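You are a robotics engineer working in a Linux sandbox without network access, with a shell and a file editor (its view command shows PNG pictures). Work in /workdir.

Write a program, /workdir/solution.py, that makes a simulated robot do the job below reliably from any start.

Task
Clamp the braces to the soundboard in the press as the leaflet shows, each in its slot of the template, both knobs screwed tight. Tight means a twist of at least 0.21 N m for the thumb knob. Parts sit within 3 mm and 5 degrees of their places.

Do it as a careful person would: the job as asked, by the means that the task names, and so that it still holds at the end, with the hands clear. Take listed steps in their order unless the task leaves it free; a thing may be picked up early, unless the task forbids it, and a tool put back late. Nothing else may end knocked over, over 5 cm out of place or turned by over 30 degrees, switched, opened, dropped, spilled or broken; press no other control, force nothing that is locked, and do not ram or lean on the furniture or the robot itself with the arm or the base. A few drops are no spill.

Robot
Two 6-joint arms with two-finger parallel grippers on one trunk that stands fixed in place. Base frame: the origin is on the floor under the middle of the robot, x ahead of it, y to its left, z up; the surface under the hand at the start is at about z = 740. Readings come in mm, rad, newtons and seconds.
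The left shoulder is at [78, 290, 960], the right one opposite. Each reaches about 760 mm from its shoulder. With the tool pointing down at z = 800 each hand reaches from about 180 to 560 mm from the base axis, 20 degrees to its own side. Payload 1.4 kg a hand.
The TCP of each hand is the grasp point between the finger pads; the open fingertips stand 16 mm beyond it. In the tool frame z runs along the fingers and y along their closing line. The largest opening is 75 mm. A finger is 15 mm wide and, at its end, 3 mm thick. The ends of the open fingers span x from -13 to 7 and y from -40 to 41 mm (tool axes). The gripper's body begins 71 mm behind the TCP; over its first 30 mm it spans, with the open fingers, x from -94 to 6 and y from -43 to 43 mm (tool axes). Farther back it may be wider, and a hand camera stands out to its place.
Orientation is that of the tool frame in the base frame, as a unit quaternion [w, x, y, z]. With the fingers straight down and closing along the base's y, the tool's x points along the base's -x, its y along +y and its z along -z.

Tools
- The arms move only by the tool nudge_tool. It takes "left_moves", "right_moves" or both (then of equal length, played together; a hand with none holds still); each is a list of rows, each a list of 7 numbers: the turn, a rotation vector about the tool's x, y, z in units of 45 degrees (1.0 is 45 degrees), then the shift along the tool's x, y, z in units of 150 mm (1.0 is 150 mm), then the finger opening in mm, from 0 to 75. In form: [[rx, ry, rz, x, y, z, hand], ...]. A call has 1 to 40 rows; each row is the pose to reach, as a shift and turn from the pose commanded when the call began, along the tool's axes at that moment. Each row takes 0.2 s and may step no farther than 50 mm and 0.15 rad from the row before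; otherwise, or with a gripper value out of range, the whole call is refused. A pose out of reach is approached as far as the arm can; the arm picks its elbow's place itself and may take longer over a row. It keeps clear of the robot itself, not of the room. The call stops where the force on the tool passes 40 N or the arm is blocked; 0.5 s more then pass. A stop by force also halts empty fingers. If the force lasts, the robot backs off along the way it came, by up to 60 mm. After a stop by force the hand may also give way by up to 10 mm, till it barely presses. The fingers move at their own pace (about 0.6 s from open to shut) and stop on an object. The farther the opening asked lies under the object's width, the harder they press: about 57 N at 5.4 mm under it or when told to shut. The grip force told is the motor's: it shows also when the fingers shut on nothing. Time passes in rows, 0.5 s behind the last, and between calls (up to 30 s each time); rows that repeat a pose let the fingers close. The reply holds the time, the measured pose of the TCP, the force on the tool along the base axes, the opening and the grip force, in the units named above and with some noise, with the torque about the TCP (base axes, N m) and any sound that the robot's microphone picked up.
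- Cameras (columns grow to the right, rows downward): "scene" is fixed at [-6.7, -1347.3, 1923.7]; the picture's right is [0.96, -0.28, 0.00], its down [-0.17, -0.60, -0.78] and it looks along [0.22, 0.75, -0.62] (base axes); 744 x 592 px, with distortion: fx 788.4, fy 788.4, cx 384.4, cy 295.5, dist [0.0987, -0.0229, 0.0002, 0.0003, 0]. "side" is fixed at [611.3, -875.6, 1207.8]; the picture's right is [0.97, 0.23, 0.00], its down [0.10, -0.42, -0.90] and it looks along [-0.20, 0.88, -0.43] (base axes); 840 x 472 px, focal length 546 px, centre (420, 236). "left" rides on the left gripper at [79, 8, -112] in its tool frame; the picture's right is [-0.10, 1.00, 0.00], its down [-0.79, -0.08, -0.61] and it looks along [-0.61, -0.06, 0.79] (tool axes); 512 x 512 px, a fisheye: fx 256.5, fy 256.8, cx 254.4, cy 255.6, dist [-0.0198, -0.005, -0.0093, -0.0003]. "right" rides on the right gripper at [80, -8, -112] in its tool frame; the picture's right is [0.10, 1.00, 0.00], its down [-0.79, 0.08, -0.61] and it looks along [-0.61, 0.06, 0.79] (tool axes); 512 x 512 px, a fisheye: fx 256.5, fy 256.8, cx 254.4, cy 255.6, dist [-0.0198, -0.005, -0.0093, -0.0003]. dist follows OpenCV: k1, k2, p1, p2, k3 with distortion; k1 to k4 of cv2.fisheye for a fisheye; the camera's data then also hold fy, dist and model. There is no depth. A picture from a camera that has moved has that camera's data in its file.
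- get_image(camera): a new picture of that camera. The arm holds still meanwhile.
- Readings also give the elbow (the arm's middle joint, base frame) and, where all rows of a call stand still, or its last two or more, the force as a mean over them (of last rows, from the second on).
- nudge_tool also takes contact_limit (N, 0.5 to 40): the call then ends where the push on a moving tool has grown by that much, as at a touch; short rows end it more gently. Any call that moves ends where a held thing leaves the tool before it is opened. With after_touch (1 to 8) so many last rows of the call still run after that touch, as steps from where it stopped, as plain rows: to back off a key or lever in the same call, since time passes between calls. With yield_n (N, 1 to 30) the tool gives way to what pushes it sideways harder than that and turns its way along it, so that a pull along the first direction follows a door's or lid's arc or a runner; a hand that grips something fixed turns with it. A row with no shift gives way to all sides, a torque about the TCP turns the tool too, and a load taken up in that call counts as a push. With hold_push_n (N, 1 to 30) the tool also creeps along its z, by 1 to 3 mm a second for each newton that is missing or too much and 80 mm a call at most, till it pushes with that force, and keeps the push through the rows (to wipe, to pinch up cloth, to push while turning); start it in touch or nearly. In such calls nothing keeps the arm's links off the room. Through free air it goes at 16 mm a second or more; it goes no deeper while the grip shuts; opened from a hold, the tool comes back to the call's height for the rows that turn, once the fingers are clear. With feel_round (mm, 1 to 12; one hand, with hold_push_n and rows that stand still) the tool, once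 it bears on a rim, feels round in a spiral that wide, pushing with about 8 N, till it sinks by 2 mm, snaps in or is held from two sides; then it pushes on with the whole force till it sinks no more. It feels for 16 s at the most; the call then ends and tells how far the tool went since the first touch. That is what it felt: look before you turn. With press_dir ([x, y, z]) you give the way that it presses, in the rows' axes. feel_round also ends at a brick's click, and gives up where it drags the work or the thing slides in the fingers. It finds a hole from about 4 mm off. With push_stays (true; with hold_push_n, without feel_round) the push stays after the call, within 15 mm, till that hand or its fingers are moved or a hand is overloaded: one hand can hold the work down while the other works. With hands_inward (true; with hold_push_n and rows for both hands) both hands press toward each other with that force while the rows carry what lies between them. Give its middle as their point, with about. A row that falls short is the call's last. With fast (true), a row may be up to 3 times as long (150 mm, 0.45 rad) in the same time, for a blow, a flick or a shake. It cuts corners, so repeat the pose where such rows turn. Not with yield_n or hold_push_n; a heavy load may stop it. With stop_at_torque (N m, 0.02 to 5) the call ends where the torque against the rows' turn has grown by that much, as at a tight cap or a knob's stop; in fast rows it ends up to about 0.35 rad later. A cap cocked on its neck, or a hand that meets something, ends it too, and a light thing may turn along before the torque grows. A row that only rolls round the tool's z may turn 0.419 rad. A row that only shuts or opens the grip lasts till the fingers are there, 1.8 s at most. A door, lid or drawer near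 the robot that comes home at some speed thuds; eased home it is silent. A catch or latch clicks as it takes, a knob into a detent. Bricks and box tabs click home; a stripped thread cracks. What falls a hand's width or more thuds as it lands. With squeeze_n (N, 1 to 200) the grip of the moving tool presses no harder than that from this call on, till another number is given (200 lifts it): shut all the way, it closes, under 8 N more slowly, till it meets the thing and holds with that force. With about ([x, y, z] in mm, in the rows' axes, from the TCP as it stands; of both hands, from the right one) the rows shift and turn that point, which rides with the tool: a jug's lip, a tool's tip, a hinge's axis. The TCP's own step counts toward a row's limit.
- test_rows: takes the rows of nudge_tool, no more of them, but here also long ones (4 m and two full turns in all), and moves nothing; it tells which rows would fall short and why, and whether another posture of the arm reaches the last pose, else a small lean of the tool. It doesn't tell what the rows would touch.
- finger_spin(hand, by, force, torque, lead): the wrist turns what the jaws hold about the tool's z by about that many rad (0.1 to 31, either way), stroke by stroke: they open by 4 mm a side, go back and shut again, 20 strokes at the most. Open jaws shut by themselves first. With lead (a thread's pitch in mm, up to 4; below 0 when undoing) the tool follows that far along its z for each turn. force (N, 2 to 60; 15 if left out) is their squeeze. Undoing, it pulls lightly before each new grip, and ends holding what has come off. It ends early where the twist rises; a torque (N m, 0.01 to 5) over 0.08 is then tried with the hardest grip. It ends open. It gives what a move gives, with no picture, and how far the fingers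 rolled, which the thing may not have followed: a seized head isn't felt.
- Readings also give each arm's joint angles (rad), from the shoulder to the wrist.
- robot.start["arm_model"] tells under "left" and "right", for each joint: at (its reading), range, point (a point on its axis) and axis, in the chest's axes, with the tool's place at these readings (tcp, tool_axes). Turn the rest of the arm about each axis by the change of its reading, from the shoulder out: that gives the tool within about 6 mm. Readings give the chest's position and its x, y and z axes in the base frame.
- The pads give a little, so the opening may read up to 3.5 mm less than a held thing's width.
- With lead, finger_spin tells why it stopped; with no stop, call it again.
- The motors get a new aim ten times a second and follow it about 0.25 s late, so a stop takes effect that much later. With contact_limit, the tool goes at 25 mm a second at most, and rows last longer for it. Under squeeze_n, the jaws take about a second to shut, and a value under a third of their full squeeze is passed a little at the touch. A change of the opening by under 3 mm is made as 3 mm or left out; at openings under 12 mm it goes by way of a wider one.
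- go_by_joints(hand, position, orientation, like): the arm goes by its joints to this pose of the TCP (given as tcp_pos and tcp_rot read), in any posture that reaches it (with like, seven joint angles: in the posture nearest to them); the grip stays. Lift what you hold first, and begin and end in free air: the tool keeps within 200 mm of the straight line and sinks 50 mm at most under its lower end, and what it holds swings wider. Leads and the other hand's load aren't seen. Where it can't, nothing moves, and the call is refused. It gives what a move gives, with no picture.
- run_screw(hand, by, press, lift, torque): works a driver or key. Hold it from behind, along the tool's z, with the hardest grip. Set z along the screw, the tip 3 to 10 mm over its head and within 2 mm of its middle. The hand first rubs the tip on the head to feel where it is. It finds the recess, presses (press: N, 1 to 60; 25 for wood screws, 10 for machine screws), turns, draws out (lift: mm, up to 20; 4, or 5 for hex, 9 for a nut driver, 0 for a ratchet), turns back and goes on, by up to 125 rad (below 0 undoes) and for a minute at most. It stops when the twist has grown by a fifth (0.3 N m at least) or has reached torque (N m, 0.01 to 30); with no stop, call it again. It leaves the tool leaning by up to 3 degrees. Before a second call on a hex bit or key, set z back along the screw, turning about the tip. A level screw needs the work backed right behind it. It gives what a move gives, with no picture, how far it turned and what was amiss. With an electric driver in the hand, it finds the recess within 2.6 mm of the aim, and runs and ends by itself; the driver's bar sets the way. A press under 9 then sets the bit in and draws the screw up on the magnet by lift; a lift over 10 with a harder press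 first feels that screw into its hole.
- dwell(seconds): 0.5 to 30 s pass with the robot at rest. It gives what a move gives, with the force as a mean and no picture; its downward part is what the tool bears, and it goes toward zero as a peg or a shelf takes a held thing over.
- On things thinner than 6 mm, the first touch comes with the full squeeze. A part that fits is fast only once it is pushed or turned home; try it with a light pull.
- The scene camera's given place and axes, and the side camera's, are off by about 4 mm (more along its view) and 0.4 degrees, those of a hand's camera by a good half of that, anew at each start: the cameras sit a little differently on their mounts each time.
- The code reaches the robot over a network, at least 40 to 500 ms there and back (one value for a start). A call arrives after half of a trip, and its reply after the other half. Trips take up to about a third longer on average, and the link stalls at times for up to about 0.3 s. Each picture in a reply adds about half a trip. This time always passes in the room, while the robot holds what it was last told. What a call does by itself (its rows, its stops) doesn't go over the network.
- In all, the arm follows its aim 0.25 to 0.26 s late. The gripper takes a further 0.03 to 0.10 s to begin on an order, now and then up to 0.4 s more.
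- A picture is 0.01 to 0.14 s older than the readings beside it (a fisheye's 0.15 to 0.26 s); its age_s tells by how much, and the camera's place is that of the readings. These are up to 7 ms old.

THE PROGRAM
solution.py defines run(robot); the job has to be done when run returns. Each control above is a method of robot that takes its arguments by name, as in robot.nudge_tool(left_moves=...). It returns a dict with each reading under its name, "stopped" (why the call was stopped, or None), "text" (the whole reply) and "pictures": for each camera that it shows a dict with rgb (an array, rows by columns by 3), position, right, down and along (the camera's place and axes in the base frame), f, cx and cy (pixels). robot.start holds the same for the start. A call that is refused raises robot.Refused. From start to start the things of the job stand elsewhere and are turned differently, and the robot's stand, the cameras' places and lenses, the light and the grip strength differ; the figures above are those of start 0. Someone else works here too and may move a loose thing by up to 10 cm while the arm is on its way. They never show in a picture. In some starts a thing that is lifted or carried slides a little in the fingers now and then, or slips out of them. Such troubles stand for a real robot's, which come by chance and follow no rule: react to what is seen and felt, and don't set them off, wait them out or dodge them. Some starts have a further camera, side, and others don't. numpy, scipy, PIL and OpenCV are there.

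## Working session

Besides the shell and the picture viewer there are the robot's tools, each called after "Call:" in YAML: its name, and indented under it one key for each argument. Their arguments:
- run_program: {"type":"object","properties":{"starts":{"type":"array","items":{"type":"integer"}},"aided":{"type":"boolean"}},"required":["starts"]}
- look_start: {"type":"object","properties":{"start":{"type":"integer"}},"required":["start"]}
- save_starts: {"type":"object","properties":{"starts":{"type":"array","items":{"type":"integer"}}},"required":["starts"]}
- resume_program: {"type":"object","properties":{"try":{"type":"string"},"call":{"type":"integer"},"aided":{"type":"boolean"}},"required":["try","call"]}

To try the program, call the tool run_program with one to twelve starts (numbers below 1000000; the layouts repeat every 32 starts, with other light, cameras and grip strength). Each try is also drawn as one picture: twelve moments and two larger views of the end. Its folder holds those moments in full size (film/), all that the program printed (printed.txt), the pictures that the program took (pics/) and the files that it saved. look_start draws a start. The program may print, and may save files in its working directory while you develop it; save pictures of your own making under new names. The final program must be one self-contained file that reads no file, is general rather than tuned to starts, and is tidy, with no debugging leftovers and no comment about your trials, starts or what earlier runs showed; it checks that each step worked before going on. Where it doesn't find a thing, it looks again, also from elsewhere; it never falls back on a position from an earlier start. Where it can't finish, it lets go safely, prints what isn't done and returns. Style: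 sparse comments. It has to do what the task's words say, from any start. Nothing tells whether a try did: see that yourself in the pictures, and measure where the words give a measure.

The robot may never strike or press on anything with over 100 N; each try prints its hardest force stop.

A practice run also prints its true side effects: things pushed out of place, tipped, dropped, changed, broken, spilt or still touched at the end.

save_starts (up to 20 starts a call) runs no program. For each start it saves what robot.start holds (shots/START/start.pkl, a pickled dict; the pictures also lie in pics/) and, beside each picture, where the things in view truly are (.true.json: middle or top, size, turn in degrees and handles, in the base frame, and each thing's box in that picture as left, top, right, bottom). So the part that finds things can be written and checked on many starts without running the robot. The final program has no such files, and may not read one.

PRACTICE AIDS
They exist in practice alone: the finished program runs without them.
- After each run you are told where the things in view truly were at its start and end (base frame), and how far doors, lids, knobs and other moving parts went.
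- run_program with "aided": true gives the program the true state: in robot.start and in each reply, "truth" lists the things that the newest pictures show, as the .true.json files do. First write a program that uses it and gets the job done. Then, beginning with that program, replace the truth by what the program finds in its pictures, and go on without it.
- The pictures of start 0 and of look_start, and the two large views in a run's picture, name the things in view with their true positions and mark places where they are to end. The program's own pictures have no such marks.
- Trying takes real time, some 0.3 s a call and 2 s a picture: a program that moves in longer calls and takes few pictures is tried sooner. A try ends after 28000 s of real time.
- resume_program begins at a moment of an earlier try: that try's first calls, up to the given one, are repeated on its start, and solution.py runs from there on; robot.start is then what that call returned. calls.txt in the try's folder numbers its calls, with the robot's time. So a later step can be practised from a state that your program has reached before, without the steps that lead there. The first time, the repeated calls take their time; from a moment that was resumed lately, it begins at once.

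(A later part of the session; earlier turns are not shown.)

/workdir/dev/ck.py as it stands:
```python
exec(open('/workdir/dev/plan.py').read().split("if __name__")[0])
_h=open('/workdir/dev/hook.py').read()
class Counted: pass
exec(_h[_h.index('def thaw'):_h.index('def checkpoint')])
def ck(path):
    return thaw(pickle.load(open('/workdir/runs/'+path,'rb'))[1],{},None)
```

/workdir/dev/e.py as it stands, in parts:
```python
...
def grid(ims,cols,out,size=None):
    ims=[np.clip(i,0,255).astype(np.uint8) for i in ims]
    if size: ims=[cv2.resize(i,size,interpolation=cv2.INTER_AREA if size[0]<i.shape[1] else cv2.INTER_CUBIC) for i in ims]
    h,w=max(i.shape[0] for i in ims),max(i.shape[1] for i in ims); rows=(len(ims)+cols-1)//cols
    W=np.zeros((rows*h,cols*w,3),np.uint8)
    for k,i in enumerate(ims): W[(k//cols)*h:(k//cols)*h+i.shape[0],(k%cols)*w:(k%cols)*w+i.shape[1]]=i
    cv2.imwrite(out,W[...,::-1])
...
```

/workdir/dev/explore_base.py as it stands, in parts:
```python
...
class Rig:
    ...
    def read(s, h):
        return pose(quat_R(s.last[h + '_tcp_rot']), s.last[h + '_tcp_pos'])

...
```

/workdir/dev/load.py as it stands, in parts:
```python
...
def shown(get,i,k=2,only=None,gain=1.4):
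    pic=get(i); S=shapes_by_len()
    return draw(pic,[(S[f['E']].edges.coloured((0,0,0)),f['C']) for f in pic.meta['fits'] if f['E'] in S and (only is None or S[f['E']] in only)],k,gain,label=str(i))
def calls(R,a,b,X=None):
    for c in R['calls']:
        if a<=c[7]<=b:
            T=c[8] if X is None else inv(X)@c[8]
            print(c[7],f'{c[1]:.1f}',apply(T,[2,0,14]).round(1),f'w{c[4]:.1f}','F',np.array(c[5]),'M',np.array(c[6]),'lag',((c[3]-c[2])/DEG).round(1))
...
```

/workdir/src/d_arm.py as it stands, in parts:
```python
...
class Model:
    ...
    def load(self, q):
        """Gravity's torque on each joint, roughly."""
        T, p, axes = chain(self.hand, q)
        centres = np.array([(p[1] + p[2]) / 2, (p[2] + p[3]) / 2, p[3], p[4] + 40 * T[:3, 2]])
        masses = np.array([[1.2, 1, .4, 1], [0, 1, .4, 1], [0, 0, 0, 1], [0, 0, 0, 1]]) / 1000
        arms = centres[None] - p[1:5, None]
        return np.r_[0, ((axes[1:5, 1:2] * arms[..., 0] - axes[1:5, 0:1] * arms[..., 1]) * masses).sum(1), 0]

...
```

```bash
cd /workdir; cat src/g_plan.py src/h_hands.py
```

```text
# Grasps

class Grasp:
    """A tool pose G in a thing's frame, with the fingertips over a point and down to the height low.

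    The hand comes in at A, which leans about the thing's length where the arm would not reach otherwise.
    """

    def __init__(self, point, low, heading, tilt, span, slack, cost=0.0, lean=0.0):
        R = pointing(heading, tilt * DEG)
        p = np.array([*point, 0.0]) - R @ [2, 0, 14]
        p[2] = low - min((R @ [x, 0, 16])[2] for x in (-3, 7))
        self.G, self.span, self.opening, self.tilt = pose(R, p), span, min(75.0, span + slack), tilt
        self.A = shift(z=low + 3) @ pose(rx(lean * DEG)) @ shift(z=-low - 3) @ self.G
        self.low, self.proud = low, max(0.0, .8 - low)
        self.cost = cost + (tilt / (38 if tilt > 0 else 18)) ** 2 + (lean / 12) ** 2


def pinches(point, closing, span, low, slack, cost=0.0, tilts=range(-20, 51, 5), lean=0.0):
    return [Grasp(point, low, closing + way * 90 * DEG, tilt, span, slack, cost, lean) for way in (1, -1) for tilt in tilts]


def board_grasps(low):
    """From the sound hole to the outline, where the two edges are near enough to parallel."""
    centre, grasps = SOUND_HOLE.mean(0), []
    out = resample(guitar(), .5)[0] - centre
    for angle, cost in ((20, .3), (30, .2), (40, 0), (50, .3), (100, .1), (105, .1)):
        far = np.linalg.norm(out[np.abs(np.arctan2(out[:, 1], out[:, 0]) - angle * DEG).argmin()])
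        for a in (angle * DEG, -angle * DEG):
            grasps += pinches(centre + rz(a)[:2, 0] * (far + 22.9) / 2, a, far - 22.9, low, 9, cost + 9 * (low > 0), range(-20, 51 - 15 * (low > 0), 5))
    return grasps


def template_grasps():
    grasps = pinches((49, 0), 0, 67.6, .8, 7, .3) + pinches((19.4, 0), 0, 8.4, .8, 7, .8)
    for side in (1, -1):
        grasps += pinches((46, side * 41.5), 90 * DEG, 37, .8, 14, .5)
        grasps += [g for x, cost in ((-25, .3), (-45, .7), (-62, 1.4)) for g in pinches((x, side * 32.7), 90 * DEG, 55.8, -2, 7, cost)]
    return grasps


def wood_grasps(shape):
    """The grasps that are fit for the work, and rougher ones that only serve to bring the part nearer."""
    length, width = np.ptp(shape.outline, axis=0).tolist()
    xs, short, thin = np.linspace(-1, 1, 5) * (length / 2 - 14), length < 70, width < 8
    if shape.top < 10:
        offered = [Grasp((way * (length / 2 - 7), 0), 1.5, (1 - way) * 90 * DEG, tilt, width, 14) for way in (1, -1) for tilt in range(0, 21, 5)]
        return offered, [g for x in xs for g in pinches((x, 0), 90 * DEG, width, 1.5, 14, (x / 30) ** 2)] + pinches((0, 0), 0, length, 1.5, 14, .5) * short
    sides = [g for x in xs for g in pinches((x, 0), 90 * DEG, width, 8.5, 14, (x / 30) ** 2)]
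    ends = pinches((0, 0), 0, length, 8.5, 14, .6 if thin else .2) * short
    for grasp in sides + ends:
        grasp.cost += (grasp.tilt / (30 if grasp.span < 8 else 42)) ** 4
    leans = [(x, way * lean) for x in xs[::2] for way in (1, -1) for lean in (0, 8, 16, 24, 32, 40) if lean < 40 or thin]
    rough = [g for x, lean in leans for g in pinches((x, 0), 90 * DEG, width, 3 + abs(lean) / 5, 15, 2.0, range(0, 49, 8), lean)]
    rough += [Grasp((0, way * (2 - width / 2)), 11, way * 90 * DEG, tilt, length, 14, 4) for way in (1, -1) for tilt in range(46, 55)] * short
    return [g for g in sides if g.tilt <= 40 or not thin] + ends, rough


def stray_grasps(length):
    """Wide pinches for a brace that lies anyhow, as deep as its surroundings allow."""
    grasps = pinches((0, 0), 0, length, 1.5, 14, 4.0) * (length < 70)
    for x, low, slack, lean in itertools.product((0, -.25, .25, -.42, .42), (1.5, -6, -13), (16, 24, 32), (0, -20, 20)):
        grasps += pinches((x * length, 0), 90 * DEG, 8, low, slack, 12 * x * x + (low + 13) / 12 + (40 / slack) ** 2, (-15, 0, 15, 30, 45), lean)
    return grasps


BOARD.grasps, BOARD.rough, TEMPLATE.grasps = board_grasps(-6.5), board_grasps(.5), template_grasps()
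CAUL.grasps = [g for x in (-70, -45, -20, 0, 20, 45, 70) for g in pinches((x, 0), 90 * DEG, 22, 14, 20, (x / 35) ** 2)]
KNOB.grasps = [g for a in range(0, 180, 15) for g in pinches((0, 0), a * DEG, 30, 6, 18)]
for wood in [*UPRIGHT.values(), *LYING.values()]:
    wood.grasps, wood.rough = wood_grasps(wood)


def strain(model, T):
    """How awkward tool poses (any leading axes) are for an arm; infinite where it cannot take them."""
    q, spare = joints(model.hand, inv(model.base()) @ T)
    q = q - model.terms(np.array([0, .9, 1.0, .8, 1.57, 0])) @ model.par[6:-6]
    room = np.delete(np.minimum(q - Q_MIN, Q_MAX - q), 2, -1).min(-1) / DEG
    cost = (38 / (np.maximum(spare, 0) + 10)) ** 2 + (7 / (np.maximum(room, 0) + 2)) ** 2
    return np.where((spare > 3) & (room > 2) & (q[..., 2] < 2.8), cost, np.inf)


def hand_clear(T, opening, boxes):
    fingers, bulk = apply(T, np.vstack(finger_lumps(opening))), apply(T, np.vstack(BODY + [CAMERA]))
    return clearance(fingers, boxes) > .4 and clearance(bulk, boxes) > 6


class Move:
    """One hand takes a thing by a grasp and puts it down at a pose."""

    def __init__(self, cost, hand, grasp, to):
        self.cost, self.hand, self.grasp, self.to = cost, hand, grasp, to


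def efforts(models, grasps, poses, rise=25.0, taking=False):
    """The strain of coming down by rise, by arm, pose of the thing and grasp."""
    T = np.array(poses)[:, None] @ np.array([g.A if taking else g.G for g in grasps]).reshape(-1, 4, 4)
    return np.array([np.maximum(strain(model, T), strain(model, shift(z=rise) @ T)) for model in models])


def takeable(models, grasps, X, boxes):
    """Those of the grasps that an arm can take at X, and the strain for each arm."""
    strains = efforts(models, grasps, [X], taking=True)
    keep = [k for k, g in enumerate(grasps) if np.isfinite(strains[..., k]).any() and hand_clear(X @ g.A, g.opening, boxes)]
    return [grasps[k] for k in keep], strains[..., keep]


def placing(models, grasps, taking, targets, boxes, rise=25.0, care=.5):
    """The easiest move to one of the targets, given the strain of taking the thing by each grasp; None if there is none."""
    costs = care * (efforts(models, grasps, targets, rise) + [g.cost for g in grasps]) + .5 * taking
    for index in np.argsort(costs, axis=None)[:600]:
        m, t, g = np.unravel_index(index, costs.shape)
        grasp = grasps[g]
        if np.isfinite(costs[m, t, g]) and hand_clear(shift(z=grasp.proud) @ targets[t] @ grasp.G, min(grasp.opening, grasp.span + 7), boxes):
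            return Move(costs[m, t, g], models[m].hand, grasp, targets[t])
    return None


def best_move(models, grasps, X, targets, boxes, rise=25.0, care=.5):
    return placing(models, *takeable(models, grasps, X, boxes), targets, boxes, rise, care)


def best_detour(models, shape, X, spots, targets, boxes, rise):
    """The first of two moves that lead to a target by way of one of the spots, with the cost of both."""
    early, taking = takeable(models, shape.grasps + shape.rough, X, boxes)
    first = .5 * ([g.cost for g in early] + taking + efforts(models, early, spots)).min((0, 2), initial=np.inf)
    ending = [g.cost for g in shape.grasps] + efforts(models, shape.grasps, targets, rise).min(1, keepdims=True)
    second = (ending + .5 * efforts(models, shape.grasps, spots)).min((0, 2), initial=50)
    moves = []
    for s in np.argsort(first + second)[:300]:
        there = len(moves) < 10 and placing(models, early, taking, [spots[s]], boxes)
        if there:
            on = best_move(models, shape.grasps, spots[s], targets, boxes, rise, 1.0)
            there.cost += on.cost if on else 50
            moves.append(there)
    return min(moves, key=lambda m: m.cost, default=None)


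def drawn(press, hand, distance):
    """Where the press stands once the stud on this hand's side has come that much nearer."""
    pivot = min(apply(press, HOLES), key=lambda stud: SIDE[hand] * stud[1])
    return flat(*pivot, SIDE[hand] * distance / (2 * STUD)) @ shift(*-pivot) @ press


def best_sweep(models, seat, boxes):
    """The hand, the grasp and the two end headings of the handiest stroke that turns a knob on this seat."""
    options = []
    for model, tilt in itertools.product(models, range(10, 51, 5)):
        grasp = Grasp((0, 0), 4.5, 0, tilt, 30, 14)
        headings = bearing(model.hand, seat) + np.arange(-90, 91, 10) * DEG
        T = np.array([flat(*seat, heading) @ grasp.G for heading in headings])
        costs = np.maximum(strain(model, T), strain(model, shift(z=20) @ T))
        costs[[not (np.isfinite(c) and hand_clear(shift(z=-2) @ t, grasp.opening, boxes)) for c, t in zip(costs, T)]] = np.inf
        for a, b in itertools.combinations(range(len(headings)), 2):
            options.append((costs[a:b + 1].max() / 2 + 30 / (b - a) + (tilt / 38) ** 2, model.hand, grasp, headings[b], headings[a]))
    cost, *sweep = min(options, key=lambda o: o[0])
    if not np.isfinite(cost):
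        raise Trouble('the knob cannot be reached')
    return sweep


# Taking and putting

class Hands(Bench):
    """Takes things up and puts them down. A held thing's X is its pose in the tool's frame."""

    def on_press(self, X):
        return X[2, 3] > TABLE + 15 and (np.abs((inv(self.press.X) @ X)[:2, 3]) < (170, 100)).all()

    def exposed(self, shape, X):
        """The edges of a shape at X that a slot of the template does not hide."""
        if shape.name in SIZES and self.on_press(X):
            return shape.edges[apply(inv(self.press.X) @ X, shape.edges.P)[:, 2] > BOARD.top + TEMPLATE.top + 1].coloured((0, 0, 0))
        return shape.edges

    def sight(self, arm, thing):
        higher = [t for t in self.things if t is not thing and t.top() > thing.top() - 1]
        pic = self.uncovered(arm.look(), higher)
        fit = fit_at(pic, self.exposed(thing.shape, thing.X), thing.X, on_table(1.5, 1, .3 if thing.shape in SMALL else .6))
        if fit.share < .45 or fit.good < 20:
            raise Trouble(f'the {thing.shape.name} is not where it was')
        thing.X = fit.X
        return pic, fit

    def seize(self, arm, thing, grasp, wider=3.0):
        """Comes down on a thing and shuts the fingers; tells whether they hold it."""
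        goal = thing.X @ grasp.A
        over = thing.X @ shift(z=thing.shape.top - grasp.low + 4) @ grasp.A
        arm.opening = grasp.opening
        arm.follow(arm.line(over), .4)
        arm.settle(over, 1.0, (.4, .4, .5, 1, 1, .3))
        arm.follow(arm.line(goal), .25)
        arm.settle(goal, 1.1, tries=3)
        miss = untwist(inv(arm.tool()) @ goal @ shift(z=12)) - [0, 0, 0, 0, 0, 12]
        arm.grip(0, squeeze_n=thing.shape.squeeze)
        if not -4.5 < arm.width - grasp.span < wider:
            arm.grip(grasp.opening)
            return False
        self.forget(thing)
        arm.held, thing.grasp, thing.felt = thing, grasp, False
        thing.X = shift(z=12) @ twist(miss * [0, 1, 0, 1, 0, 1]) @ shift(z=-12) @ inv(grasp.G)
        return True

    def take(self, arm, thing, grasp, lift=55):
        small = thing.shape in SMALL
        arm.opening = min(75.0, grasp.opening + 25 * small)
        self.travel(arm, arm.model.solve(thing.X @ shift(z=30 + small * max(10, grasp.tilt)) @ grasp.A))
        self.sight(arm, thing)
        if not self.seize(arm, thing, grasp):
            raise Trouble(f'the fingers missed the {thing.shape.name}')
        if lift:
            arm.rise(lift, .3)
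        self.feel(arm, arm.look(), spread(np.array([.3, .3, .5]), .9) if small else spread(2, 1.5))

    def feel(self, arm, pic, doubt):
        """Finds how the held thing sits in the fingers, where it may have slid down; doubt is about the fingertips, in the tool's axes."""
        thing, eye, small = arm.held, arm.model.eye(), arm.held.shape in SMALL
        if not arm.holds():
            raise Trouble(f'the {thing.shape.name} slipped out of the fingers')
        if thing.shape is CAUL:  # its handle lies flat between the pads
            doubt = doubt * np.array([.1, 1, .1, 1, .1, 1]) ** 2
        edges, doubt = thing.shape.edges.coloured((0, 0, 0)), carried(doubt, inv(thing.X) @ shift(z=12))
        if small:  # too little of it shows to tell its distance
            ray = np.r_[0, 0, 0, unit((inv(thing.X) @ eye)[:3, 3])]
            across = np.eye(6) - .9 * np.outer(ray, ray)
            doubt = across @ doubt @ across
        down = -arm.tool()[2, :3] * [1, 0, 1]

        def slid(drop, swing=0):
            return Fit(pic, edges, inv(eye) @ pose(ry(swing * DEG), down * drop + 12 * UP) @ shift(z=-12) @ thing.X, doubt)

        fits = [slid(drop) for drop in (0, 2, 4, 6)]
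        if not small and max(f.share for f in fits) < .8:
            fits += [slid(drop, swing) for swing in (5, -5, 10, -10, 15, -15) for drop in (0, 4)]
            fits += [Fit(pic, edges, max(fits, key=lambda f: f.share).C @ shift(x), doubt) for x in (-3.5, 3.5)]
        if not small and max(f.share for f in fits) < .6:
            wide = carried(spread(5, 3), inv(thing.X) @ shift(z=12))
            fits += [Fit(pic, edges, Fit(pic, thing.shape.edges, f.C, wide).C, doubt) for f in fits[:16:2]]
        best = max(fits, key=lambda f: f.share)
        if not small and best.share < .45:
            raise Trouble(f'the {thing.shape.name} is not seen in the fingers')
        if best.share > (max(.72, fits[0].share + .3) if small else fits[0].share + .06):
            thing.X = eye @ best.C
        elif not (small and thing.felt):
            thing.X = eye @ fits[0].C
        thing.felt = True

    def put(self, arm, X):
        goal = X @ inv(arm.held.X)
        self.travel(arm, arm.model.solve(shift(z=14) @ goal))
        arm.settle(shift(z=7) @ goal, 1.2)
        arm.follow(arm.line(shift(z=-1) @ goal), .2, False)
        self.let_go(arm, X, 10)

    def let_go(self, arm, X, slack):
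        arm.relax()
        thing, arm.held = arm.held, None
        thing.X = X
        self.things.append(thing)
        arm.grip(max(arm.width + 4, min(thing.grasp.opening, thing.grasp.span + slack)))
        arm.rise(40)

    def misfit(self, arm, entry, keys, hover):
        """How far two key points of the held thing would miss their entry when dipped by the shoulder, with the derivative."""
        P, J, turn = arm.motion(apply(arm.held.X, keys))
        error = apply(entry, keys) - P
        arc = J[:, :2, 1] / J[:, 2:, 1]
        along, across = entry[:2, 0], entry[:2, 1]
        roll = rvec(entry[:3, :3] @ (arm.tool() @ arm.held.X)[:3, :3].T) @ entry[:3, 0]
        table = np.concatenate([(error + UP * hover)[..., None], J], 2)
        side = np.concatenate([error[:, :2, None], J[:, :2]], 2) - arc[..., None] * np.concatenate([error[:, 2:, None], J[:, 2:]], 2)
        rows = np.vstack([along @ side.mean(0), across @ side, .2 * table[:, 2].mean(0), .15 * (table[0, 2] - table[1, 2]), .12 / DEG * np.r_[roll, entry[:3, 0] @ turn]])
        rows[3:, 0] -= np.clip(rows[3:, 0], -.2, .2)
        return rows[:, 0], rows[:, 1:]

    def base_in(self, pic, base, cover=(), doubt=.5):
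        """The pose of the press, with the template if that is on it, or of the template alone, as this picture has it."""
        parts = []
        for layer in [base] + [t for t in self.stack if t.shape is TEMPLATE and t is not base]:
            edges = layer.shape.edges.raised(layer.X[2, 3] - base.X[2, 3])
            clear = self.uncovered(pic, [t for t in self.stack if t.top() > layer.top() + 1])
            parts.append(edges[locate(clear, edges, inv(pic.T) @ base.X)[0]])
        pic, edges = self.uncovered(pic, cover), sum(parts[1:], parts[0])
        fit = fit_at(pic, edges, base.X, on_table(doubt, .4 * doubt))
        if fit.share < .6:
            fit = max([fit] + [fit_at(pic, edges, base.X, spread(move / 4, move)) for move in (2, 4, 8)], key=lambda f: f.share)
        if fit.share < .4:
            raise Trouble(f'the {base.shape.name} is not where it was')
        return fit.X

    def move_press(self, X):
        move = X @ inv(self.press.X)
        for thing in [self.press, *self.stack]:
            thing.X = move @ thing.X

    def track_press(self, arm):
        """Finds the press anew, with all that is on it, in case it has slid."""
        pic = self.view(arm, self.press.X[:3, 3], 330, 10)
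        self.move_press(levelled(self.base_in(pic, self.press, doubt=9), self.press.X[2, 3]))

    def draw_press(self, distance):
        """Draws one end of the press towards the robot by its stud."""
        arm = self.nearer(self.press.X[:3, 3])
        stud = max(HOLES, key=lambda hole: SIDE[arm.hand] * apply(self.press.X, hole)[1])
        grasps, strains = takeable([arm.model], pinches(stud[:2], 0, 8, 22, 14), self.press.X, self.boxes())
        if not grasps:
            raise Trouble('the press cannot be reached')
        grasp = grasps[np.argmin(strains.ravel() + [g.cost for g in grasps])]
        arm.opening = grasp.opening
        self.travel(arm, arm.model.solve(shift(z=35) @ self.press.X @ grasp.G))
        start = self.base_in(arm.look(), self.press) @ grasp.G
        arm.follow(arm.line(start), .25)
        arm.settle(start, 1.5, tries=2)
        arm.grip(0, squeeze_n=30)
        for lag in (0, 10, 20, 30):
            if start[0, 3] - arm.tool()[0, 3] < distance - 4:
                arm.follow(arm.line(shift(-distance - lag) @ start), .2, False)
        arm.relax()
        arm.grip(grasp.opening)
        self.move_press(drawn(self.press.X, arm.hand, start[0, 3] - arm.tool()[0, 3]))
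        arm.rise(35)
        self.track_press(arm)

    def over(self, arm, base, doubt=.7):
        """Looks at the held thing and the thing under it; gives the latter's pose."""
        small = arm.held.shape in SMALL
        pic = self.uncovered(arm.look(), [t for t in self.stack if small and t.shape in SMALL])
        self.feel(arm, pic, spread(.2, .4) if small else spread(doubt, doubt))
        return self.base_in(pic, base, [arm.held])

    def offsets(self, arm, seat, keys):
        """How far key points of the held thing are from where they would be on the seat, in its axes."""
        return apply(inv(seat) @ arm.tool() @ arm.held.X, keys) - keys

    def align(self, arm, base, mouth, keys):
        """Hovers so that a dip takes the held thing's key points to mouth, in the base's frame; gives the base's pose."""
        for look in range(4):
            seen = self.over(arm, base)
            if look == 3 or np.linalg.norm(self.misfit(arm, seen @ mouth, keys, 4)[0]) < .75:
                return seen
            arm.mend(lambda: self.misfit(arm, seen @ mouth, keys, 4), .45, 7)

    def onto_studs(self, arm, place):
        """Dips the held plate onto the studs' tips; gives the press's pose once both holes are on."""
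        def look():
            press = self.over(arm, self.press, 1.5)
            return press, self.offsets(arm, press @ mouth, HOLES)

        mouth, aim, width = levelled(place, STUD_TOP), np.zeros(2), arm.width
        nearer = {BOARD: min(1.1, (arm.held.grasp.tilt / 40) ** 2), TEMPLATE: .4, CAUL: 0}[arm.held.shape]  # a bright plate seems so much nearer
        self.travel(arm, arm.model.solve(self.press.X @ shift(z=9) @ mouth @ inv(arm.held.X)))
        for along, aside in np.add([(0, 0), (0, 0), (0, .8), (0, -.8), (0, 0), (2, 0), (-2, 0), (0, 1.5), (0, -1.5), (0, 0)], (0, nearer)):
            press = self.align(arm, self.press, mouth @ shift(*aim + (along, aside)), HOLES)
            arm.follow([arm.dipped(arm.q, self.offsets(arm, press @ mouth, HOLES)[:, 2].mean() + 7)], .2, False)
            press, holes = look()
            if holes[:, 2].min() > -2.5:
                aim = np.clip(aim - .5 * np.clip(holes[:, :2].mean(0) - (along, aside), -2, 2), -2, 2)
                self.rub(arm, press @ mouth, [(4, aside, 0), (-4, aside, 0)], -3)
                press, holes = look()
            if holes[:, 2].min() < -2.5 and holes[:, 2].max() > -1.7:  # one hole is on: swing about it
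                on = holes[:, 2].argmin()
                turns = np.array([1, -1, 1.6, -1.6]) * DEG * np.sign(holes[1 - on, 1] * HOLES[on, 0])
                self.rub(arm, press @ mouth, [(holes[on, 0], -HOLES[on, 0] * a, a) for a in turns], holes[:, 2].mean() - 4)
                press, holes = look()
            if holes[:, 2].max() < -1.7 and np.abs(holes[:, :2]).max() < 5:
                return press
            arm.follow([arm.dipped(arm.q, holes[:, 2].min() - 4.5)], .2, False)
            if arm.width < width - 1:
                break
        raise Trouble(f'the {arm.held.shape.name} does not go onto the studs')

    def slide_down(self, arm, place, press):
        """Lowers a plate along the studs, working it to and fro where their shanks begin, and lets it go."""
        def way(*stops):
            return [arm.model.solve(press @ shift(*stop) @ inv(arm.held.X)) for stop in stops]

        turn, z = levelled(place, 0), place[2, 3] + arm.held.grasp.proud
        press = press @ turn
        arm.follow(arm.line(press @ shift(z=SHANK_TOP - 4.5) @ inv(arm.held.X), 8), .2, False)
        for angle in (0, 0, .5, -.5, 0, 1, -1, 0, 1.5, 0):
            press = self.over(arm, self.press, 1.5) @ turn
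            holes = self.offsets(arm, press, HOLES)
            caught = holes[:, 2] > SHANK_TOP - 2.2
            if not caught.any():
                break
            swing = -6.5 * rz(angle)[:2, :2] @ unit(holes[caught, :2].mean(0) + 1e-3)
            arm.follow(way(*[(*(swing * s), SHANK_TOP - 2 - k / 3) for k, s in enumerate((0, .5, 1, 0, -.5, -1, 0, .5, 1, 0))]), .2, False)
        if z < SHANK_TOP - 8:
            arm.follow(arm.line(press @ shift(z=z) @ inv(arm.held.X), 8), .2, False)
        self.let_go(arm, self.press.X @ place, 9)

    def rub(self, arm, seat, offsets, enough):
        """Strokes the held thing to these offsets (x, y, yaw) from its seat, bearing down lightly, till it is low enough."""
        for x, y, yaw in offsets:
            now = inv(seat) @ arm.tool() @ arm.held.X
            if now[2, 3] < enough:
                return True
            stops = np.linspace([*now[:3, 3] - 2 * UP, yaw_of(now) if yaw else 0], [x, y, now[2, 3] - 4, yaw], 5)
            arm.follow([arm.model.solve(seat @ flat(*stop) @ inv(arm.held.X)) for stop in stops], .2, False)
        return (inv(seat) @ arm.tool() @ arm.held.X)[2, 3] < enough

    def sound(self, arm, base, beside):
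        """Sets the held brace down beside its slot; the touch tells where its foot is in the fingers."""
        thing = arm.held
        level = self.over(arm, base) @ beside
        arm.settle(shift(z=4) @ level @ inv(thing.X), 1.2, tries=3)
        arm.follow([arm.dipped(arm.q, self.offsets(arm, level, thing.shape.ends)[:, 2].mean() + 7)], .2, False)
        height = self.offsets(arm, self.over(arm, base) @ beside, thing.shape.ends)[:, 2].min()
        up, ray = arm.tool()[2, :3], unit(thing.X[:3, 3] - arm.model.eye()[:3, 3])
        way = ray * (ray @ up) + .5 * up
        thing.X = shift(*-height * way / (way @ up)) @ thing.X
        arm.follow([arm.dipped(arm.q, -5)], .2, False)

    def insert(self, arm, base, place, depth):
        """Works the held small part down by depth to its place in the base's frame."""
        thing = arm.held
        mouth, aside = shift(z=depth) @ place, unit(thing.grasp.G[:3, 1] * [1, 1, 0])
        ahead = np.cross(aside, UP)
        self.travel(arm, arm.model.solve(base.X @ shift(z=9) @ mouth @ inv(thing.X)))
        for k, trial in enumerate((0, 0, .9, -.9, 1.6, -1.6)):
            if thing.shape is not KNOB and k % 2 == 0:
                self.sound(arm, base, mouth @ shift(y=6 * np.sign(apply(inv(place), (0, 60, 0))[1])))
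            seat = self.align(arm, base, mouth @ shift(*aside * trial), thing.shape.ends) @ place
            arm.follow([arm.dipped(arm.q, self.offsets(arm, seat, thing.shape.ends)[:, 2].mean() - depth + 5)], .2, False)
            if self.rub(arm, seat, np.outer([-5, 4, -8, 7], ahead) + aside * trial, 4.8):
                down = self.rub(arm, seat, [4 * (a * ahead + b * aside) for a, b in ((0, 1), (0, -1), (1, 0), (-1, 0), (1, 1), (-1, -1), (0, 0))], .6)
                if self.offsets(arm, self.over(arm, base) @ place, thing.shape.ends)[:, 2].mean() < (5 if thing.shape is KNOB else 2.6):
                    return
                if not down and thing.shape is not KNOB:  # it has been pushed askew in the fingers
                    break
            arm.follow(arm.line(seat @ shift(z=depth + 5) @ inv(thing.X)), .2, False)
        raise Trouble(f'the {thing.shape.name} does not go in')

    def oversee(self, arm, base, point, far, tilt, lean=0.0, cover=()):
        """A picture of a point on the press, with the camera's place taken from the base that it shows."""
        pic = self.view(arm, point, far, tilt, 0, lean)
        pic.T = base.X @ inv(self.base_in(pic, base, cover)) @ pic.T
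        return pic

    def proud(self, arm, thing, base, place, levels=(0,)):
        """Looks how far a thing that has been let go stands above its place; either end may have stuck at one of the levels."""
        seat, half, small, brace = base.X @ place, thing.shape.ends[0, 0], thing.shape in SMALL, thing.shape.name in SIZES
        edges = self.exposed(thing.shape, seat).coloured((0, 0, 0))
        doubt = spread(np.array([1, .7 / half / DEG, .4]), np.array([.5, .5, .6 if brace else 1.2]))
        starts = [seat @ pose(ry((b - a) / 2 / half), (0, 0, (a + b) / 2)) for a, b in itertools.product(levels, repeat=2)]
        for tilt, lean in ((20, 0), (30, 12), (15, -12)):
            pic = self.oversee(arm, base, seat[:3, 3] + 7 * UP, 215 if small else 280, tilt, lean, [thing])
            pic = self.uncovered(pic, [t for t in self.stack if brace and t.shape in SMALL])
            fits = [Fit(pic, edges, inv(pic.T) @ X, doubt) for X in starts]
            fit = max(fits, key=lambda f: f.good * f.share * (1.2 if f is fits[0] else 1))
            if fit.share > (.78 if brace else .55):
                thing.X = pic.T @ fit.C
                return apply(inv(seat) @ thing.X, thing.shape.ends)[:, 2].max()
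        raise Trouble(f'the {thing.shape.name} is not at its place')

    def turn_knob(self, arm, seat, grasp, start, end, step, idle):
        """One stroke of the hand about a stud; gives the highest twist. idle collects the twists of a knob that runs freely."""
        def arc(a, b):
            return [arm.model.solve(flat(*seat, h) @ grasp.G) for h in np.linspace(a, b, 2 + int(abs(b - a) / (14.5 * DEG)))[1:]]

        heading, most = start, 0.0
        while heading > end + 1e-3 and most < TIGHT:
            goal = max(end, heading - (step if most < .1 else 4 * DEG))
            aims = arm.leading(arc(heading, goal))[0]
            arm.send(aims[:1] + aims[1::2] + aims[-1:] * 3)
            heading, reading = goal, arm.twist_about(seat)
            most = max(most, reading - np.median(idle))
            if most < .1:
                idle.append(reading)
        arm.relax()
        arm.grip(grasp.opening)
        if most < TIGHT:
            aims = arm.leading(arc(heading, start))[0]
            arm.send(aims[:1] + aims[1::2] + aims[-1:])
        return most
```

```bash
cd /workdir; sed -n 20,75p runs/048_start192/log.txt | cut -c1-220; echo; grep -n -A22 "done fan brace 3" runs/048_start196/log.txt | cut -c1-200; grep -v "scan\|patch" runs/048_start196/log.txt | sed -n '/c458/,$p' | head -30 | cut -c1-200
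```

```text
[223s c123 p45] scan [ 398. -442.] ['fan 16@597,-403 0.85', 'fan 16@613,-183 0.76', 'tail16@697,-230 0.69']
[223s c123 p45] scan [ 476. -425.] ['fan 16@597,-403 0.88']
[223s c123 p45] scan [ 258. -258.] ['fan 16@491,-390 0.80', 'fan 16@615,-181 0.76']
[223s c123 p45] scan [ 415. -255.] ['fan 16@612,-180 0.81', 'fan 16@490,-389 0.82', 'tail16@698,-227 0.71']
[223s c123 p45] scan [ 447. -265.] ['fan 16@614,-181 0.88']
[223s c123 p45] scan [272. -46.] []
[223s c123 p45] scan [368. -91.] []
[223s c123 p45] scan [ 455. -110.] ['tail16@699,-225 0.74']
[223s c123 p45] scan [266. 239.] ['knob17@593,434 0.65']
[223s c123 p45] scan [422. 241.] ['knob17@596,431 0.70']
[223s c123 p45] scan [457. 253.] []
[223s c123 p45] scan [274. 455.] ['knob17@516,577 0.68']
[223s c123 p45] scan [405. 439.] ['knob17@514,581 0.74', 'knob17@595,433 0.72']
[223s c123 p45] scan [451. 411.] ['knob17@596,433 0.75']
[223s c123 p45] done finding the small parts real 143
[231s c126 p46] scan [ 281. -324.] ['fan 16@492,-391 0.83', 'cros16@318,-335 0.87', 'cros16@246,-254 0.73']
[248s c135 p48] took @321,-334 lean 0 cross brace right tilt 0 [ 0.   0.  10.5] span 9.0 width 8.0 calls 9
[263s c142 p48] put [  0.    0.   -1.4 260.  -88.  740. ]
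[286s c152 p50] took @260,-91 lean 0 cross brace left tilt 10 [ 0.    0.   11.34] span 9.0 width 8.0 calls 9
[296s c157 p51]    keys [ 0.85 -0.5   5.06  0.85 -0.31  4.21] shares [0.93, 0.81, 0.46, 0.38, 0.92]
[298s c159 p52]    keys [-1.47 -1.26  0.04 -1.47 -0.89  0.12] shares [0.97, 0.84, 0.7, 0.62, 0.95]
[301s c160 p52]    sound [-0.01 -0.    0.04]
[308s c165 p53]    mend 4 [-0.48  0.31 -0.13  0.   -0.02 -0.08]
[310s c167 p54]    mend 1 [-0.59 -0.07  0.12  0.   -0.03 -0.06]
[310s c168 p55]    keys [ 2.08 -0.36 11.18  2.09 -0.49  9.64] shares [0.92, 0.77, 0.44, 0.17, 0.93]
[312s c169 p55]    rub True [-1.   1.   1.9]: [-1.   1.   1.9]
[316s c170 p55]    rub True [-1.   1.   1.9]: [ 0.2  2.1 -0.4]
[316s c171 p56]    keys [ 0.59 -0.03  0.08  0.6   0.6  -0.1 ] shares [0.72, 0.66, 0.41, 0.35, 0.93]
[324s c176 p57] proud cross brace 0.2 [0.97, 0.94] []
[324s c176 p57] done cross brace 1 real 208
[332s c179 p58] scan [ 208. -259.] []
[335s c181 p59] scan [ 220. -282.] []
[335s c181 p59] ## Trouble: the cross brace is not where it was
[344s c186 p60] press [483.8   91.61] 90.4 [0.85] []
[347s c188 p61] scan [ 196. -266.] []
[383s c209 p71]    patch [477. 196. 773.] -179 81 9 far 332
[383s c209 p71]    patch [ 298. -327.  740.] 72 59 36 far 634
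[386s c211 p72]    patch [482. 194. 773.] -180 85 8 far 258
[389s c213 p73]    patch [515. 195. 773.] 175 32 8 far 181
[399s c219 p76] again cross brace [  -0.      0.      0.81  245.57 -253.92  739.97] []
[404s c222 p77] scan [ 272. -455.] []
[407s c224 p78] scan [ 400. -444.] []
[410s c226 p79] scan [ 475. -424.] []
[414s c228 p80] scan [ 258. -256.] []
[416s c230 p81] scan [ 413. -256.] []
[419s c232 p82] scan [ 447. -266.] []
[423s c234 p83] scan [272. -47.] []
[426s c236 p84] scan [369. -91.] []
[429s c238 p85] scan [ 455. -110.] []
[437s c241 p86] scan [268. 239.] []
[440s c243 p87] scan [421. 241.] []
[443s c245 p88] scan [457. 253.] []
[447s c247 p89] scan [272. 456.] []
[450s c249 p90] scan [406. 441.] []
[452s c251 p91] scan [452. 413.] []
[459s c254 p92] scan [ 261. -493.] []

124:[796s c436 p115] done fan brace 3 real 610
125-[805s c439 p116] scan [ 588. -254.] ['tail16@755,-250 0.77']
126-[830s c449 p117] ## Trouble: the fingers missed the tail block
127-[839s c454 p118] press [590.92  32.83] 89.4 [0.9] []
128-[842s c456 p119] scan [ 537. -263.] ['tail16@767,-250 0.70']
129-[842s c456 p119] again tail block [   0.     -0.      1.63  753.95 -243.65  740.48] []
130-[844s c458 p120] scan [ 588. -265.] ['tail16@781,-254 0.65']
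131-[844s c458 p120] ## Trouble: the tail block cannot be reached
132-[854s c463 p121] press [591.52  34.11] 89.5 [0.89] []
133-[858s c465 p122] scan [ 545. -273.] ['tail16@768,-248 0.64']
134-[861s c467 p123]    patch [ 777. -264.  740.] -156 45 20 far 617
135-[864s c469 p124]    patch [ 773. -270.  740.] -152 39 19 far 497
136-[866s c471 p125]    patch [ 776. -265.  740.] -137 40 19 far 404
137-[869s c473 p126]    patch [ 198. -223.  740.] -171 26 11 far 305
138-[869s c473 p126]    patch [ 192. -206.  765.] -169 30 7 far 285
139-[869s c473 p126]    patch [ 201. -122.  740.] 174 50 8 far 332
140-[872s c475 p127]    patch [571.  -6. 773.] 87 42 5 far 392
141-[872s c475 p127]    patch [ 771. -257.  740.] 141 50 36 far 456
142-[874s c477 p128]    patch [ 772. -258.  740.] 146 51 32 far 368
143-[880s c481 p130]    patch [ 773. -251.  740.] 133 62 28 far 504
144-[880s c481 p130]    patch [587.  59. 773.] -179 81 11 far 346
145-[880s c481 p130]    patch [569. 138. 773.] -175 68 10 far 377
146-[883s c483 p131]    patch [597. -86. 773.] -157 20 7 far 208
[844s c458 p120] ## Trouble: the tail block cannot be reached
[854s c463 p121] press [591.52  34.11] 89.5 [0.89] []
[904s c496 p137] again tail block [  -0.     -0.      2.08  781.16 -254.46  740.52] []
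[942s c511 p139] ## Trouble: the fingers missed the tail block
[952s c516 p140] press [590.13  35.75] 89.6 [0.9] []
[1001s c549 p156] again tail block [   0.     -0.      1.97  764.56 -253.56  740.4 ] []
[1009s c552 p157] ## Trouble: the tail block cannot be reached
[1021s c557 p158] press [590.9  34.5] 89.5 [0.9] []
[1070s c590 p174] again tail block [  -0.      0.      2.14  799.24 -264.99  740.22] []
[1078s c593 p175] ## Trouble: the tail block cannot be reached
[1089s c598 p176] press [590.67  34.44] 89.5 [0.91] []
[1138s c631 p192] again tail block [  -0.      0.      2.14  804.71 -265.88  740.08] []
[1146s c634 p193] ## Trouble: the tail block cannot be reached
[1157s c639 p194] press [590.83  34.28] 89.5 [0.9] []
[1206s c672 p210] again tail block [   0.     -0.      2.07  788.22 -261.81  739.78] []
[1214s c675 p211] ## Trouble: the tail block cannot be reached
[1224s c680 p212] press [590.35  34.99] 89.6 [0.88] []
[1274s c713 p228] again tail block [  -0.      0.      2.18  789.69 -263.13  740.22] []
[1282s c716 p229] ## Trouble: the tail block cannot be reached
[1292s c721 p230] press [590.1   34.96] 89.5 [0.89] []
[1341s c754 p246] again tail block [   0.     -0.      2.08  777.06 -263.44  739.36] []
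[1350s c757 p247] ## Trouble: the tail block cannot be reached
[1360s c762 p248] press [590.94  34.18] 89.5 [0.88] []
[1409s c795 p264] again tail block [  -0.      0.      2.14  788.15 -261.98  739.98] []
[1418s c798 p265] ## Trouble: the tail block cannot be reached
[1429s c802 p265] ## left: ['tail block 1'] real 1044
```

```bash
cd /workdir; grep -v "patch" runs/048_start216/log.txt | sed -n '/done tail/,/c850/p' | cut -c1-230 | head -90; echo; grep -v patch runs/048_start217/log.txt | sed -n '/done cross brace 1/,/c260/p' | cut -c1-200
```

```text
[797s c444 p125] done tail block 1 real 564
[812s c453 p127] took @359,-78 lean 0 caul right tilt 35 [ 0.    0.   18.51] span 22 width 21.7 calls 9
[820s c458 p128]    mend 3 [ 0.48  0.06  0.16  0.09 -0.55  0.  ]
[831s c466 p129]    mend 7 [ 0.86  0.06 -0.23  0.06 -0.34  0.  ]
[837s c471 p130]    mend 4 [ 0.4  -0.86 -0.11  0.   -0.51  0.  ]
[837s c472 p131]    keys [ 0.07 -0.42  5.21  0.1  -0.22  0.86] shares [0.77, 0.77, 0.27, 0.28, 0.3, 0.29, 0.28, 0.3, 0.19, 0.26, 0.13, 0.15, 0.18, 0.15, 0.13, 0.12, 0.67, 0.67, 0.95]
[840s c474 p132]    keys [-0.56 -0.22 -1.4  -0.54 -0.06 -4.59] shares [0.81, 0.82, 0.45, 0.35, 0.95]
[844s c475 p132]    rub True [-0.5 -0.1 -3. ]: [ -0.9  -0.2 -11.9]
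[844s c476 p133]    keys [ -0.37  -0.1  -12.13  -0.37  -0.78 -12.67] shares [0.84, 0.85, 0.61, 0.34, 0.97]
[847s c478 p134]    keys [-0.28 -1.24 21.58 -0.26 -1.71 24.8 ] shares [0.82, 0.81, 0.43, 0.47, 0.91]
[854s c480 p135]    keys [-1.21 -0.25 20.41 -1.21 -0.43 19.54] shares [0.81, 0.8, 0.43, 0.47, 0.95]
[862s c485 p136] proud caul 0.4 [0.73, 0.89, 0.88, 0.87, 0.87] []
[862s c485 p136] done the caul real 617
[865s c487 p137] scan [ 321. -101.] []
[872s c490 p138] scan [315. 378.] ['knob17@350,392 0.84']
[885s c499 p140] took @350,390 lean 0 knob left tilt 25 [0.   0.   9.93] span 30 width 27.9 calls 9
[896s c505 p141]    mend 4 [ 0.52  0.19 -0.2  -0.02 -0.02  0.  ]
[898s c507 p142]    mend 1 [-0.07 -0.11 -0.22 -0.03  0.    0.  ]
[898s c508 p143]    keys [ 0.22 -1.33 15.02  0.24 -0.94 13.9 ] shares [0.89, 0.08, 0.09, 0.24, 0.75]
[904s c510 p143]    rub True [-0.4  0.6  7. ]: [0.3 0.8 3.4]
[907s c511 p143]    rub True [0.3 0.8 3.4]: [1.8 0.6 0.3]
[907s c512 p144]    keys [ 0.21 -0.22  0.72  0.21  0.19  0.59] shares [0.9, 0.14, 0.11, 0.17, 0.7]
[914s c517 p145] proud knob 0.2 [0.69, 1.0] []
[914s c517 p145] done putting on the left knob real 662
[923s c520 p146] scan [320. -99.] []
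[931s c523 p147] scan [494. 398.] ['knob17@604,428 0.77']
[948s c531 p149] took @601,424 lean 0 knob left tilt 30 [ 0.    0.   10.23] span 30 width 27.8 calls 8
[966s c539 p149] put [  0.    0.    0.7 324.  -24.  740. ]
[990s c551 p151] took @324,-22 lean 0 knob right tilt 20 [0.   0.   9.59] span 30 width 29.6 calls 10
[1000s c557 p152]    mend 4 [-0.3  -0.4  -0.08  0.    0.    0.  ]
[1002s c559 p153]    mend 1 [0.03 0.01 0.09 0.   0.   0.  ]
[1002s c560 p154]    keys [ 1.35 -0.02 13.5   1.35 -0.09 13.59] shares [0.89, 0.14, 0.11, 0.16, 0.67]
[1008s c562 p154]    rub True [-1.9  0.   5.1]: [-1.   0.1  1.1]
[1033s c569 p154]    rub False [-1.   0.1  1.1]: [-1.1  1.4  0.9] [-1.2 -1.4  0.7] [-1.2  0.6  0.7] [-1.   0.1  0.8] [-1.2  1.5  0.6] [-0.9 -1.5  0.7] [-1.1  0.   0.6]
[1033s c570 p155]    keys [-1.91 -0.12  9.52 -1.91 -0.43  9.58] shares [0.9, 0.75, 0.06, 0.18, 0.53, 0.51, 0.72, 0.72]
[1049s c579 p156]    mend 7 [1.85 0.79 0.48 0.64 0.   0.  ]
[1061s c587 p157]    mend 7 [-1.47  0.06  0.12  2.1   0.    0.  ]
[1075s c595 p158]    mend 7 [ 2.01 -0.18 -0.39  0.65  0.    0.  ]
[1075s c596 p159]    keys [-2.3   0.06  9.81 -2.3   0.38  9.79] shares [0.89, 0.07, 0.07, 0.17, 0.57, 0.55, 0.66, 0.65]
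[1092s c601 p159]    rub False [-2.5 -0.   9.2]: [-2.1  0.5  9.3] [-2.6  0.5  9.1] [-2.1 -0.2  9.4] [-2.4 -0.2  9.3]
[1106s c610 p160]    mend 7 [-0.73  1.29  1.04  2.04  0.    0.  ]
[1120s c618 p161]    mend 7 [3.18 0.61 0.28 0.45 0.   0.  ]
[1133s c626 p162]    mend 7 [3.23 1.77 1.49 0.43 0.   0.  ]
[1133s c627 p163]    keys [-3.02 -0.2  10.83 -3.02 -0.03 10.96] shares [0.89, 0.94, 0.06, 0.1, 0.56, 0.52, 0.56, 0.69]
[1150s c632 p163]    rub False [-3.2  0.4 10.2]: [-2.7  1.5 10.5] [-2.9  1.8 10.5] [-3.   1.4 10.7] [-3.   1.4 10.7]
[1164s c641 p164]    mend 7 [ 3.76 -0.76 -0.15  0.27  0.    0.  ]
[1176s c649 p165]    mend 7 [-0.6  -1.58 -1.21  1.99  0.    0.  ]
[1189s c657 p166]    mend 7 [ 3.22 -0.91 -0.92  0.42  0.    0.  ]
[1189s c658 p167]    keys [-1.4   0.05  1.84 -1.4   0.15  2.27] shares [0.91, 0.91, 0.01, 0.07, 0.59, 0.57, 0.56, 0.42]
[1191s c659 p167]    rub True [-1.8 -0.1  2.3]: [-1.8 -0.1  2.3]
[1218s c666 p167]    rub False [-1.8 -0.1  2.3]: [-1.3  0.7  1.7] [-1.4 -2.2  1.2] [-1.4 -0.8  1.4] [-1.3 -0.4  1.6] [-1.2  0.9  1.4] [-1.5 -2.2  1.6] [-1.3  0.3  1.5]
[1218s c667 p168]    keys [-2.55 -0.09 10.6  -2.55  0.   10.49] shares [0.88, 0.91, 0.03, 0.04, 0.57, 0.55, 0.53, 0.67]
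[1234s c676 p169]    mend 7 [2.86 2.26 2.28 0.48 0.   0.  ]
[1247s c684 p170]    mend 7 [2.86 2.43 2.4  0.41 0.   0.  ]
[1261s c692 p171]    mend 7 [2.64 1.38 1.38 0.33 0.   0.  ]
[1261s c693 p172]    keys [-2.06 -0.37 10.36 -2.06 -0.43 10.32] shares [0.86, 0.89, 0.06, 0.15, 0.56, 0.55, 0.68, 0.69]
[1278s c698 p172]    rub False [-2.5 -0.1  9.5]: [-2.1  1.3  9.9] [-2.3  1.3  9.6] [-2.2  1.3 10. ] [-2.4  1.1  9.7]
[1293s c707 p173]    mend 7 [-1.14 -1.2  -0.65  1.92  0.    0.  ]
[1306s c715 p174]    mend 7 [ 2.49 -1.44 -1.45  0.46  0.    0.  ]
[1320s c723 p175]    mend 7 [ 2.7  -1.19 -1.18  0.35  0.    0.  ]
[1320s c724 p176]    keys [-3.14 -1.57 15.41 -3.14 -1.39 15.66] shares [0.85, 0.91, 0.07, 0.07, 0.52, 0.51, 0.41, 0.54]
[1337s c729 p176]    rub False [-3.3 -1.8 14.4]: [-3.  -2.5 15. ] [-2.9 -2.4 15.1] [-3.2 -2.3 15. ] [-3.1 -1.7 14.9]
[1340s c730 p176] ## Trouble: the knob does not go in
[1347s c733 p176] ## Trouble: the right arm was stopped: stopped in row 8 (right hand): the held thing left the tool; the commanded pose is now the measured one
[1358s c740 p178] scan [ 412. -288.] []
[1358s c740 p178] again knob [   0.01   -0.02   -0.01  457.76 -281.43  755.34] []
[1361s c742 p179] scan [322. -99.] []
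[1368s c745 p180] scan [471. 418.] []
[1371s c747 p181] scan [395. 441.] []
[1373s c749 p182] scan [267. 451.] []
[1377s c751 p183] scan [482. 248.] []
[1379s c753 p184] scan [414. 241.] []
[1382s c755 p185] scan [260. 244.] []
[1390s c758 p186] scan [473. -99.] []
[1392s c760 p187] scan [371. -87.] []
[1395s c762 p188] scan [278. -43.] []
[1399s c764 p189] scan [ 492. -268.] []
[1401s c766 p190] scan [ 419. -258.] []
[1404s c768 p191] scan [ 264. -259.] []
[1407s c770 p192] scan [ 479. -435.] []
[1410s c772 p193] scan [ 403. -453.] ['cros16@519,-256 0.48']
[1412s c774 p194] scan [ 272. -462.] []
[1417s c777 p195] scan [512. 393.] []
[1420s c779 p196] scan [424. 415.] []
[1422s c781 p197] scan [300. 431.] []
[1426s c783 p198] scan [491. 211.] []
[1428s c785 p199] scan [422. 204.] []
[1431s c787 p200] scan [266. 204.] []
[1439s c790 p201] scan [ 516. -119.] []
[1441s c792 p202] scan [420. -95.] []

[395s c219 p64] done cross brace 1 real 255
[399s c221 p65] scan [ 515. -511.] ['cros16@668,-575 0.91']
[418s c228 p66] ## Trouble: the fingers missed the cross brace
[429s c233 p67] press [ 531.58 -107.76] 90.3 [0.88] []
[433s c235 p68] scan [ 479. -495.] ['cros16@671,-661 0.77']
[433s c235 p68] again cross brace [  -0.      0.      1.4   666.7  -576.55  740.62] []
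[436s c237 p69] scan [ 509. -571.] ['cros16@669,-658 0.90']
[436s c237 p69] ## Trouble: the cross brace cannot be reached
[448s c242 p70] press [ 532.   -107.87] 90.3 [0.88] []
[453s c244 p71] scan [ 478. -549.] ['cros16@670,-659 0.88']
[502s c275 p86] again cross brace [  -0.      0.01    1.4   668.9  -658.33  741.71] []
[509s c278 p87] scan [ 515. -566.] ['cros16@667,-664 0.82']
[509s c278 p87] ## Trouble: the cross brace cannot be reached
[521s c283 p88] press [ 532.6 -108.1] 90.3 [0.87] []
[525s c285 p89] scan [ 475. -553.] ['cros16@669,-659 0.88']
[574s c316 p104] again cross brace [  -0.      0.      1.41  667.13 -663.69  741.18] []
[581s c319 p105] scan [ 513. -565.] ['cros16@665,-662 0.90']
[581s c319 p105] ## Trouble: the cross brace cannot be reached
[593s c324 p106] press [ 532.47 -108.36] 90.3 [0.88] []
[597s c326 p107] scan [ 472. -550.] ['cros16@670,-659 0.88']
[647s c357 p122] again cross brace [  -0.      0.      1.41  665.35 -661.91  740.72] []
[654s c360 p123] scan [ 519. -566.] ['cros16@666,-662 0.90']
[654s c360 p123] ## Trouble: the cross brace cannot be reached
[666s c365 p124] press [ 532.26 -108.17] 90.2 [0.88] []
[671s c367 p125] scan [ 473. -549.] ['cros16@670,-660 0.87']
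[720s c398 p140] again cross brace [  -0.      0.      1.41  665.51 -662.22  740.34] []
[727s c401 p141] scan [ 515. -567.] ['cros16@667,-662 0.89']
[727s c401 p141] ## Trouble: the cross brace cannot be reached
[739s c406 p142] press [ 531.89 -107.79] 90.3 [0.88] []
[744s c408 p143] scan [ 476. -551.] ['cros16@669,-659 0.88']
[793s c439 p158] again cross brace [  -0.      0.      1.4   666.94 -662.14  741.23] []
[800s c442 p159] scan [ 520. -566.] ['cros16@667,-663 0.82']
[800s c442 p159] ## Trouble: the cross brace cannot be reached
[812s c447 p160] press [ 532.04 -108.31] 90.3 [0.88] []
[817s c449 p161] scan [ 475. -550.] ['cros16@670,-658 0.82']
[865s c480 p176] again cross brace [  -0.      0.      1.41  666.54 -662.84  740.88] []
[872s c483 p177] scan [ 515. -564.] ['cros16@666,-662 0.90']
[872s c483 p177] ## Trouble: the cross brace cannot be reached
[884s c488 p178] press [ 532.07 -108.07] 90.3 [0.88] []
[888s c490 p179] scan [ 473. -549.] ['cros16@669,-659 0.87']
[938s c521 p194] again cross brace [  -0.      0.      1.41  666.19 -662.33  741.34] []
[946s c524 p195] scan [ 521. -568.] ['cros16@666,-662 0.91']
[946s c524 p195] ## Trouble: the cross brace cannot be reached
[958s c529 p196] press [ 532.11 -108.44] 90.2 [0.87] []
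[962s c531 p197] scan [ 473. -547.] ['cros16@670,-659 0.88']
[1011s c562 p212] again cross brace [  -0.      0.      1.41  665.51 -662.41  741.02] []
[1018s c565 p213] scan [ 519. -570.] ['cros16@666,-662 0.90']
[1018s c565 p213] ## Trouble: the cross brace cannot be reached
[1030s c569 p213] ## left: ['cross brace 2'] real 683
```

```bash
cd /workdir; cat > /tmp/a.py <<'EOF'
exec(open('/workdir/dev/st.py').read())
R,get=load('048_start192')
ims=[shown(get,i,1) for i in (46,58,59,61)]
R,get=load('048_start196')
ims+=[shown(get,i,1) for i in (116,117)]
cv2.imwrite('/tmp/v.png',grid(ims,3)[...,::-1])
calls(R,436,451)
EOF
python3 /tmp/a.py; cat dev/e.py | head -50
```

```text
import os,pickle,glob,json,time,copy
_root=os.path.dirname(os.path.dirname(os.path.abspath(__file__)))
for _f in sorted(glob.glob(_root+'/src/*.py')): exec(compile(open(_f).read(),_f,'exec'))
exec(open(_root+'/dev/plot.py').read())
np.set_printoptions(precision=2,suppress=True,linewidth=170)
def grid(ims,cols,out,size=None):
    ims=[np.clip(i,0,255).astype(np.uint8) for i in ims]
    if size: ims=[cv2.resize(i,size,interpolation=cv2.INTER_AREA if size[0]<i.shape[1] else cv2.INTER_CUBIC) for i in ims]
    h,w=max(i.shape[0] for i in ims),max(i.shape[1] for i in ims); rows=(len(ims)+cols-1)//cols
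    W=np.zeros((rows*h,cols*w,3),np.uint8)
    for k,i in enumerate(ims): W[(k//cols)*h:(k//cols)*h+i.shape[0],(k%cols)*w:(k%cols)*w+i.shape[1]]=i
    cv2.imwrite(out,W[...,::-1])
def draw(pic,items,k=2,gain=1.4,mask=False,label=''):
    im=pic.img*gain
    if mask: im=im*(.6+.4*pic.free[...,None])+(1-pic.free[...,None])*[0,0,50]
    im=cv2.resize(np.clip(im,0,255).astype(np.uint8),None,fx=k,fy=k,interpolation=cv2.INTER_CUBIC)
    for E,C in items:
        idx,uv,n,J=locate(pic,E,C)
        if not len(idx): continue
        off,st=find_edges(pic,uv,n,E.w[idx],E.kind[idx]==2,2)
        for p,o,f in zip(uv,off,st>3):
            cv2.circle(im,tuple(int(round(v*4)) for v in (p+.5)*k-.5),3,(0,255,0) if f and abs(o)<.8 else (255,0,255),-1,cv2.LINE_AA,2)
    im=im[::-1,::-1].copy()
    if label: cv2.putText(im,label,(5,18),0,.55,(255,255,0),2)
    return imTraceback (most recent call last):
  File "/tmp/a.py", line 6, in <module>
    cv2.imwrite('/tmp/v.png',grid(ims,3)[...,::-1])
                             ~~~~^^^^^^^
TypeError: grid() missing 1 required positional argument: 'out'
```

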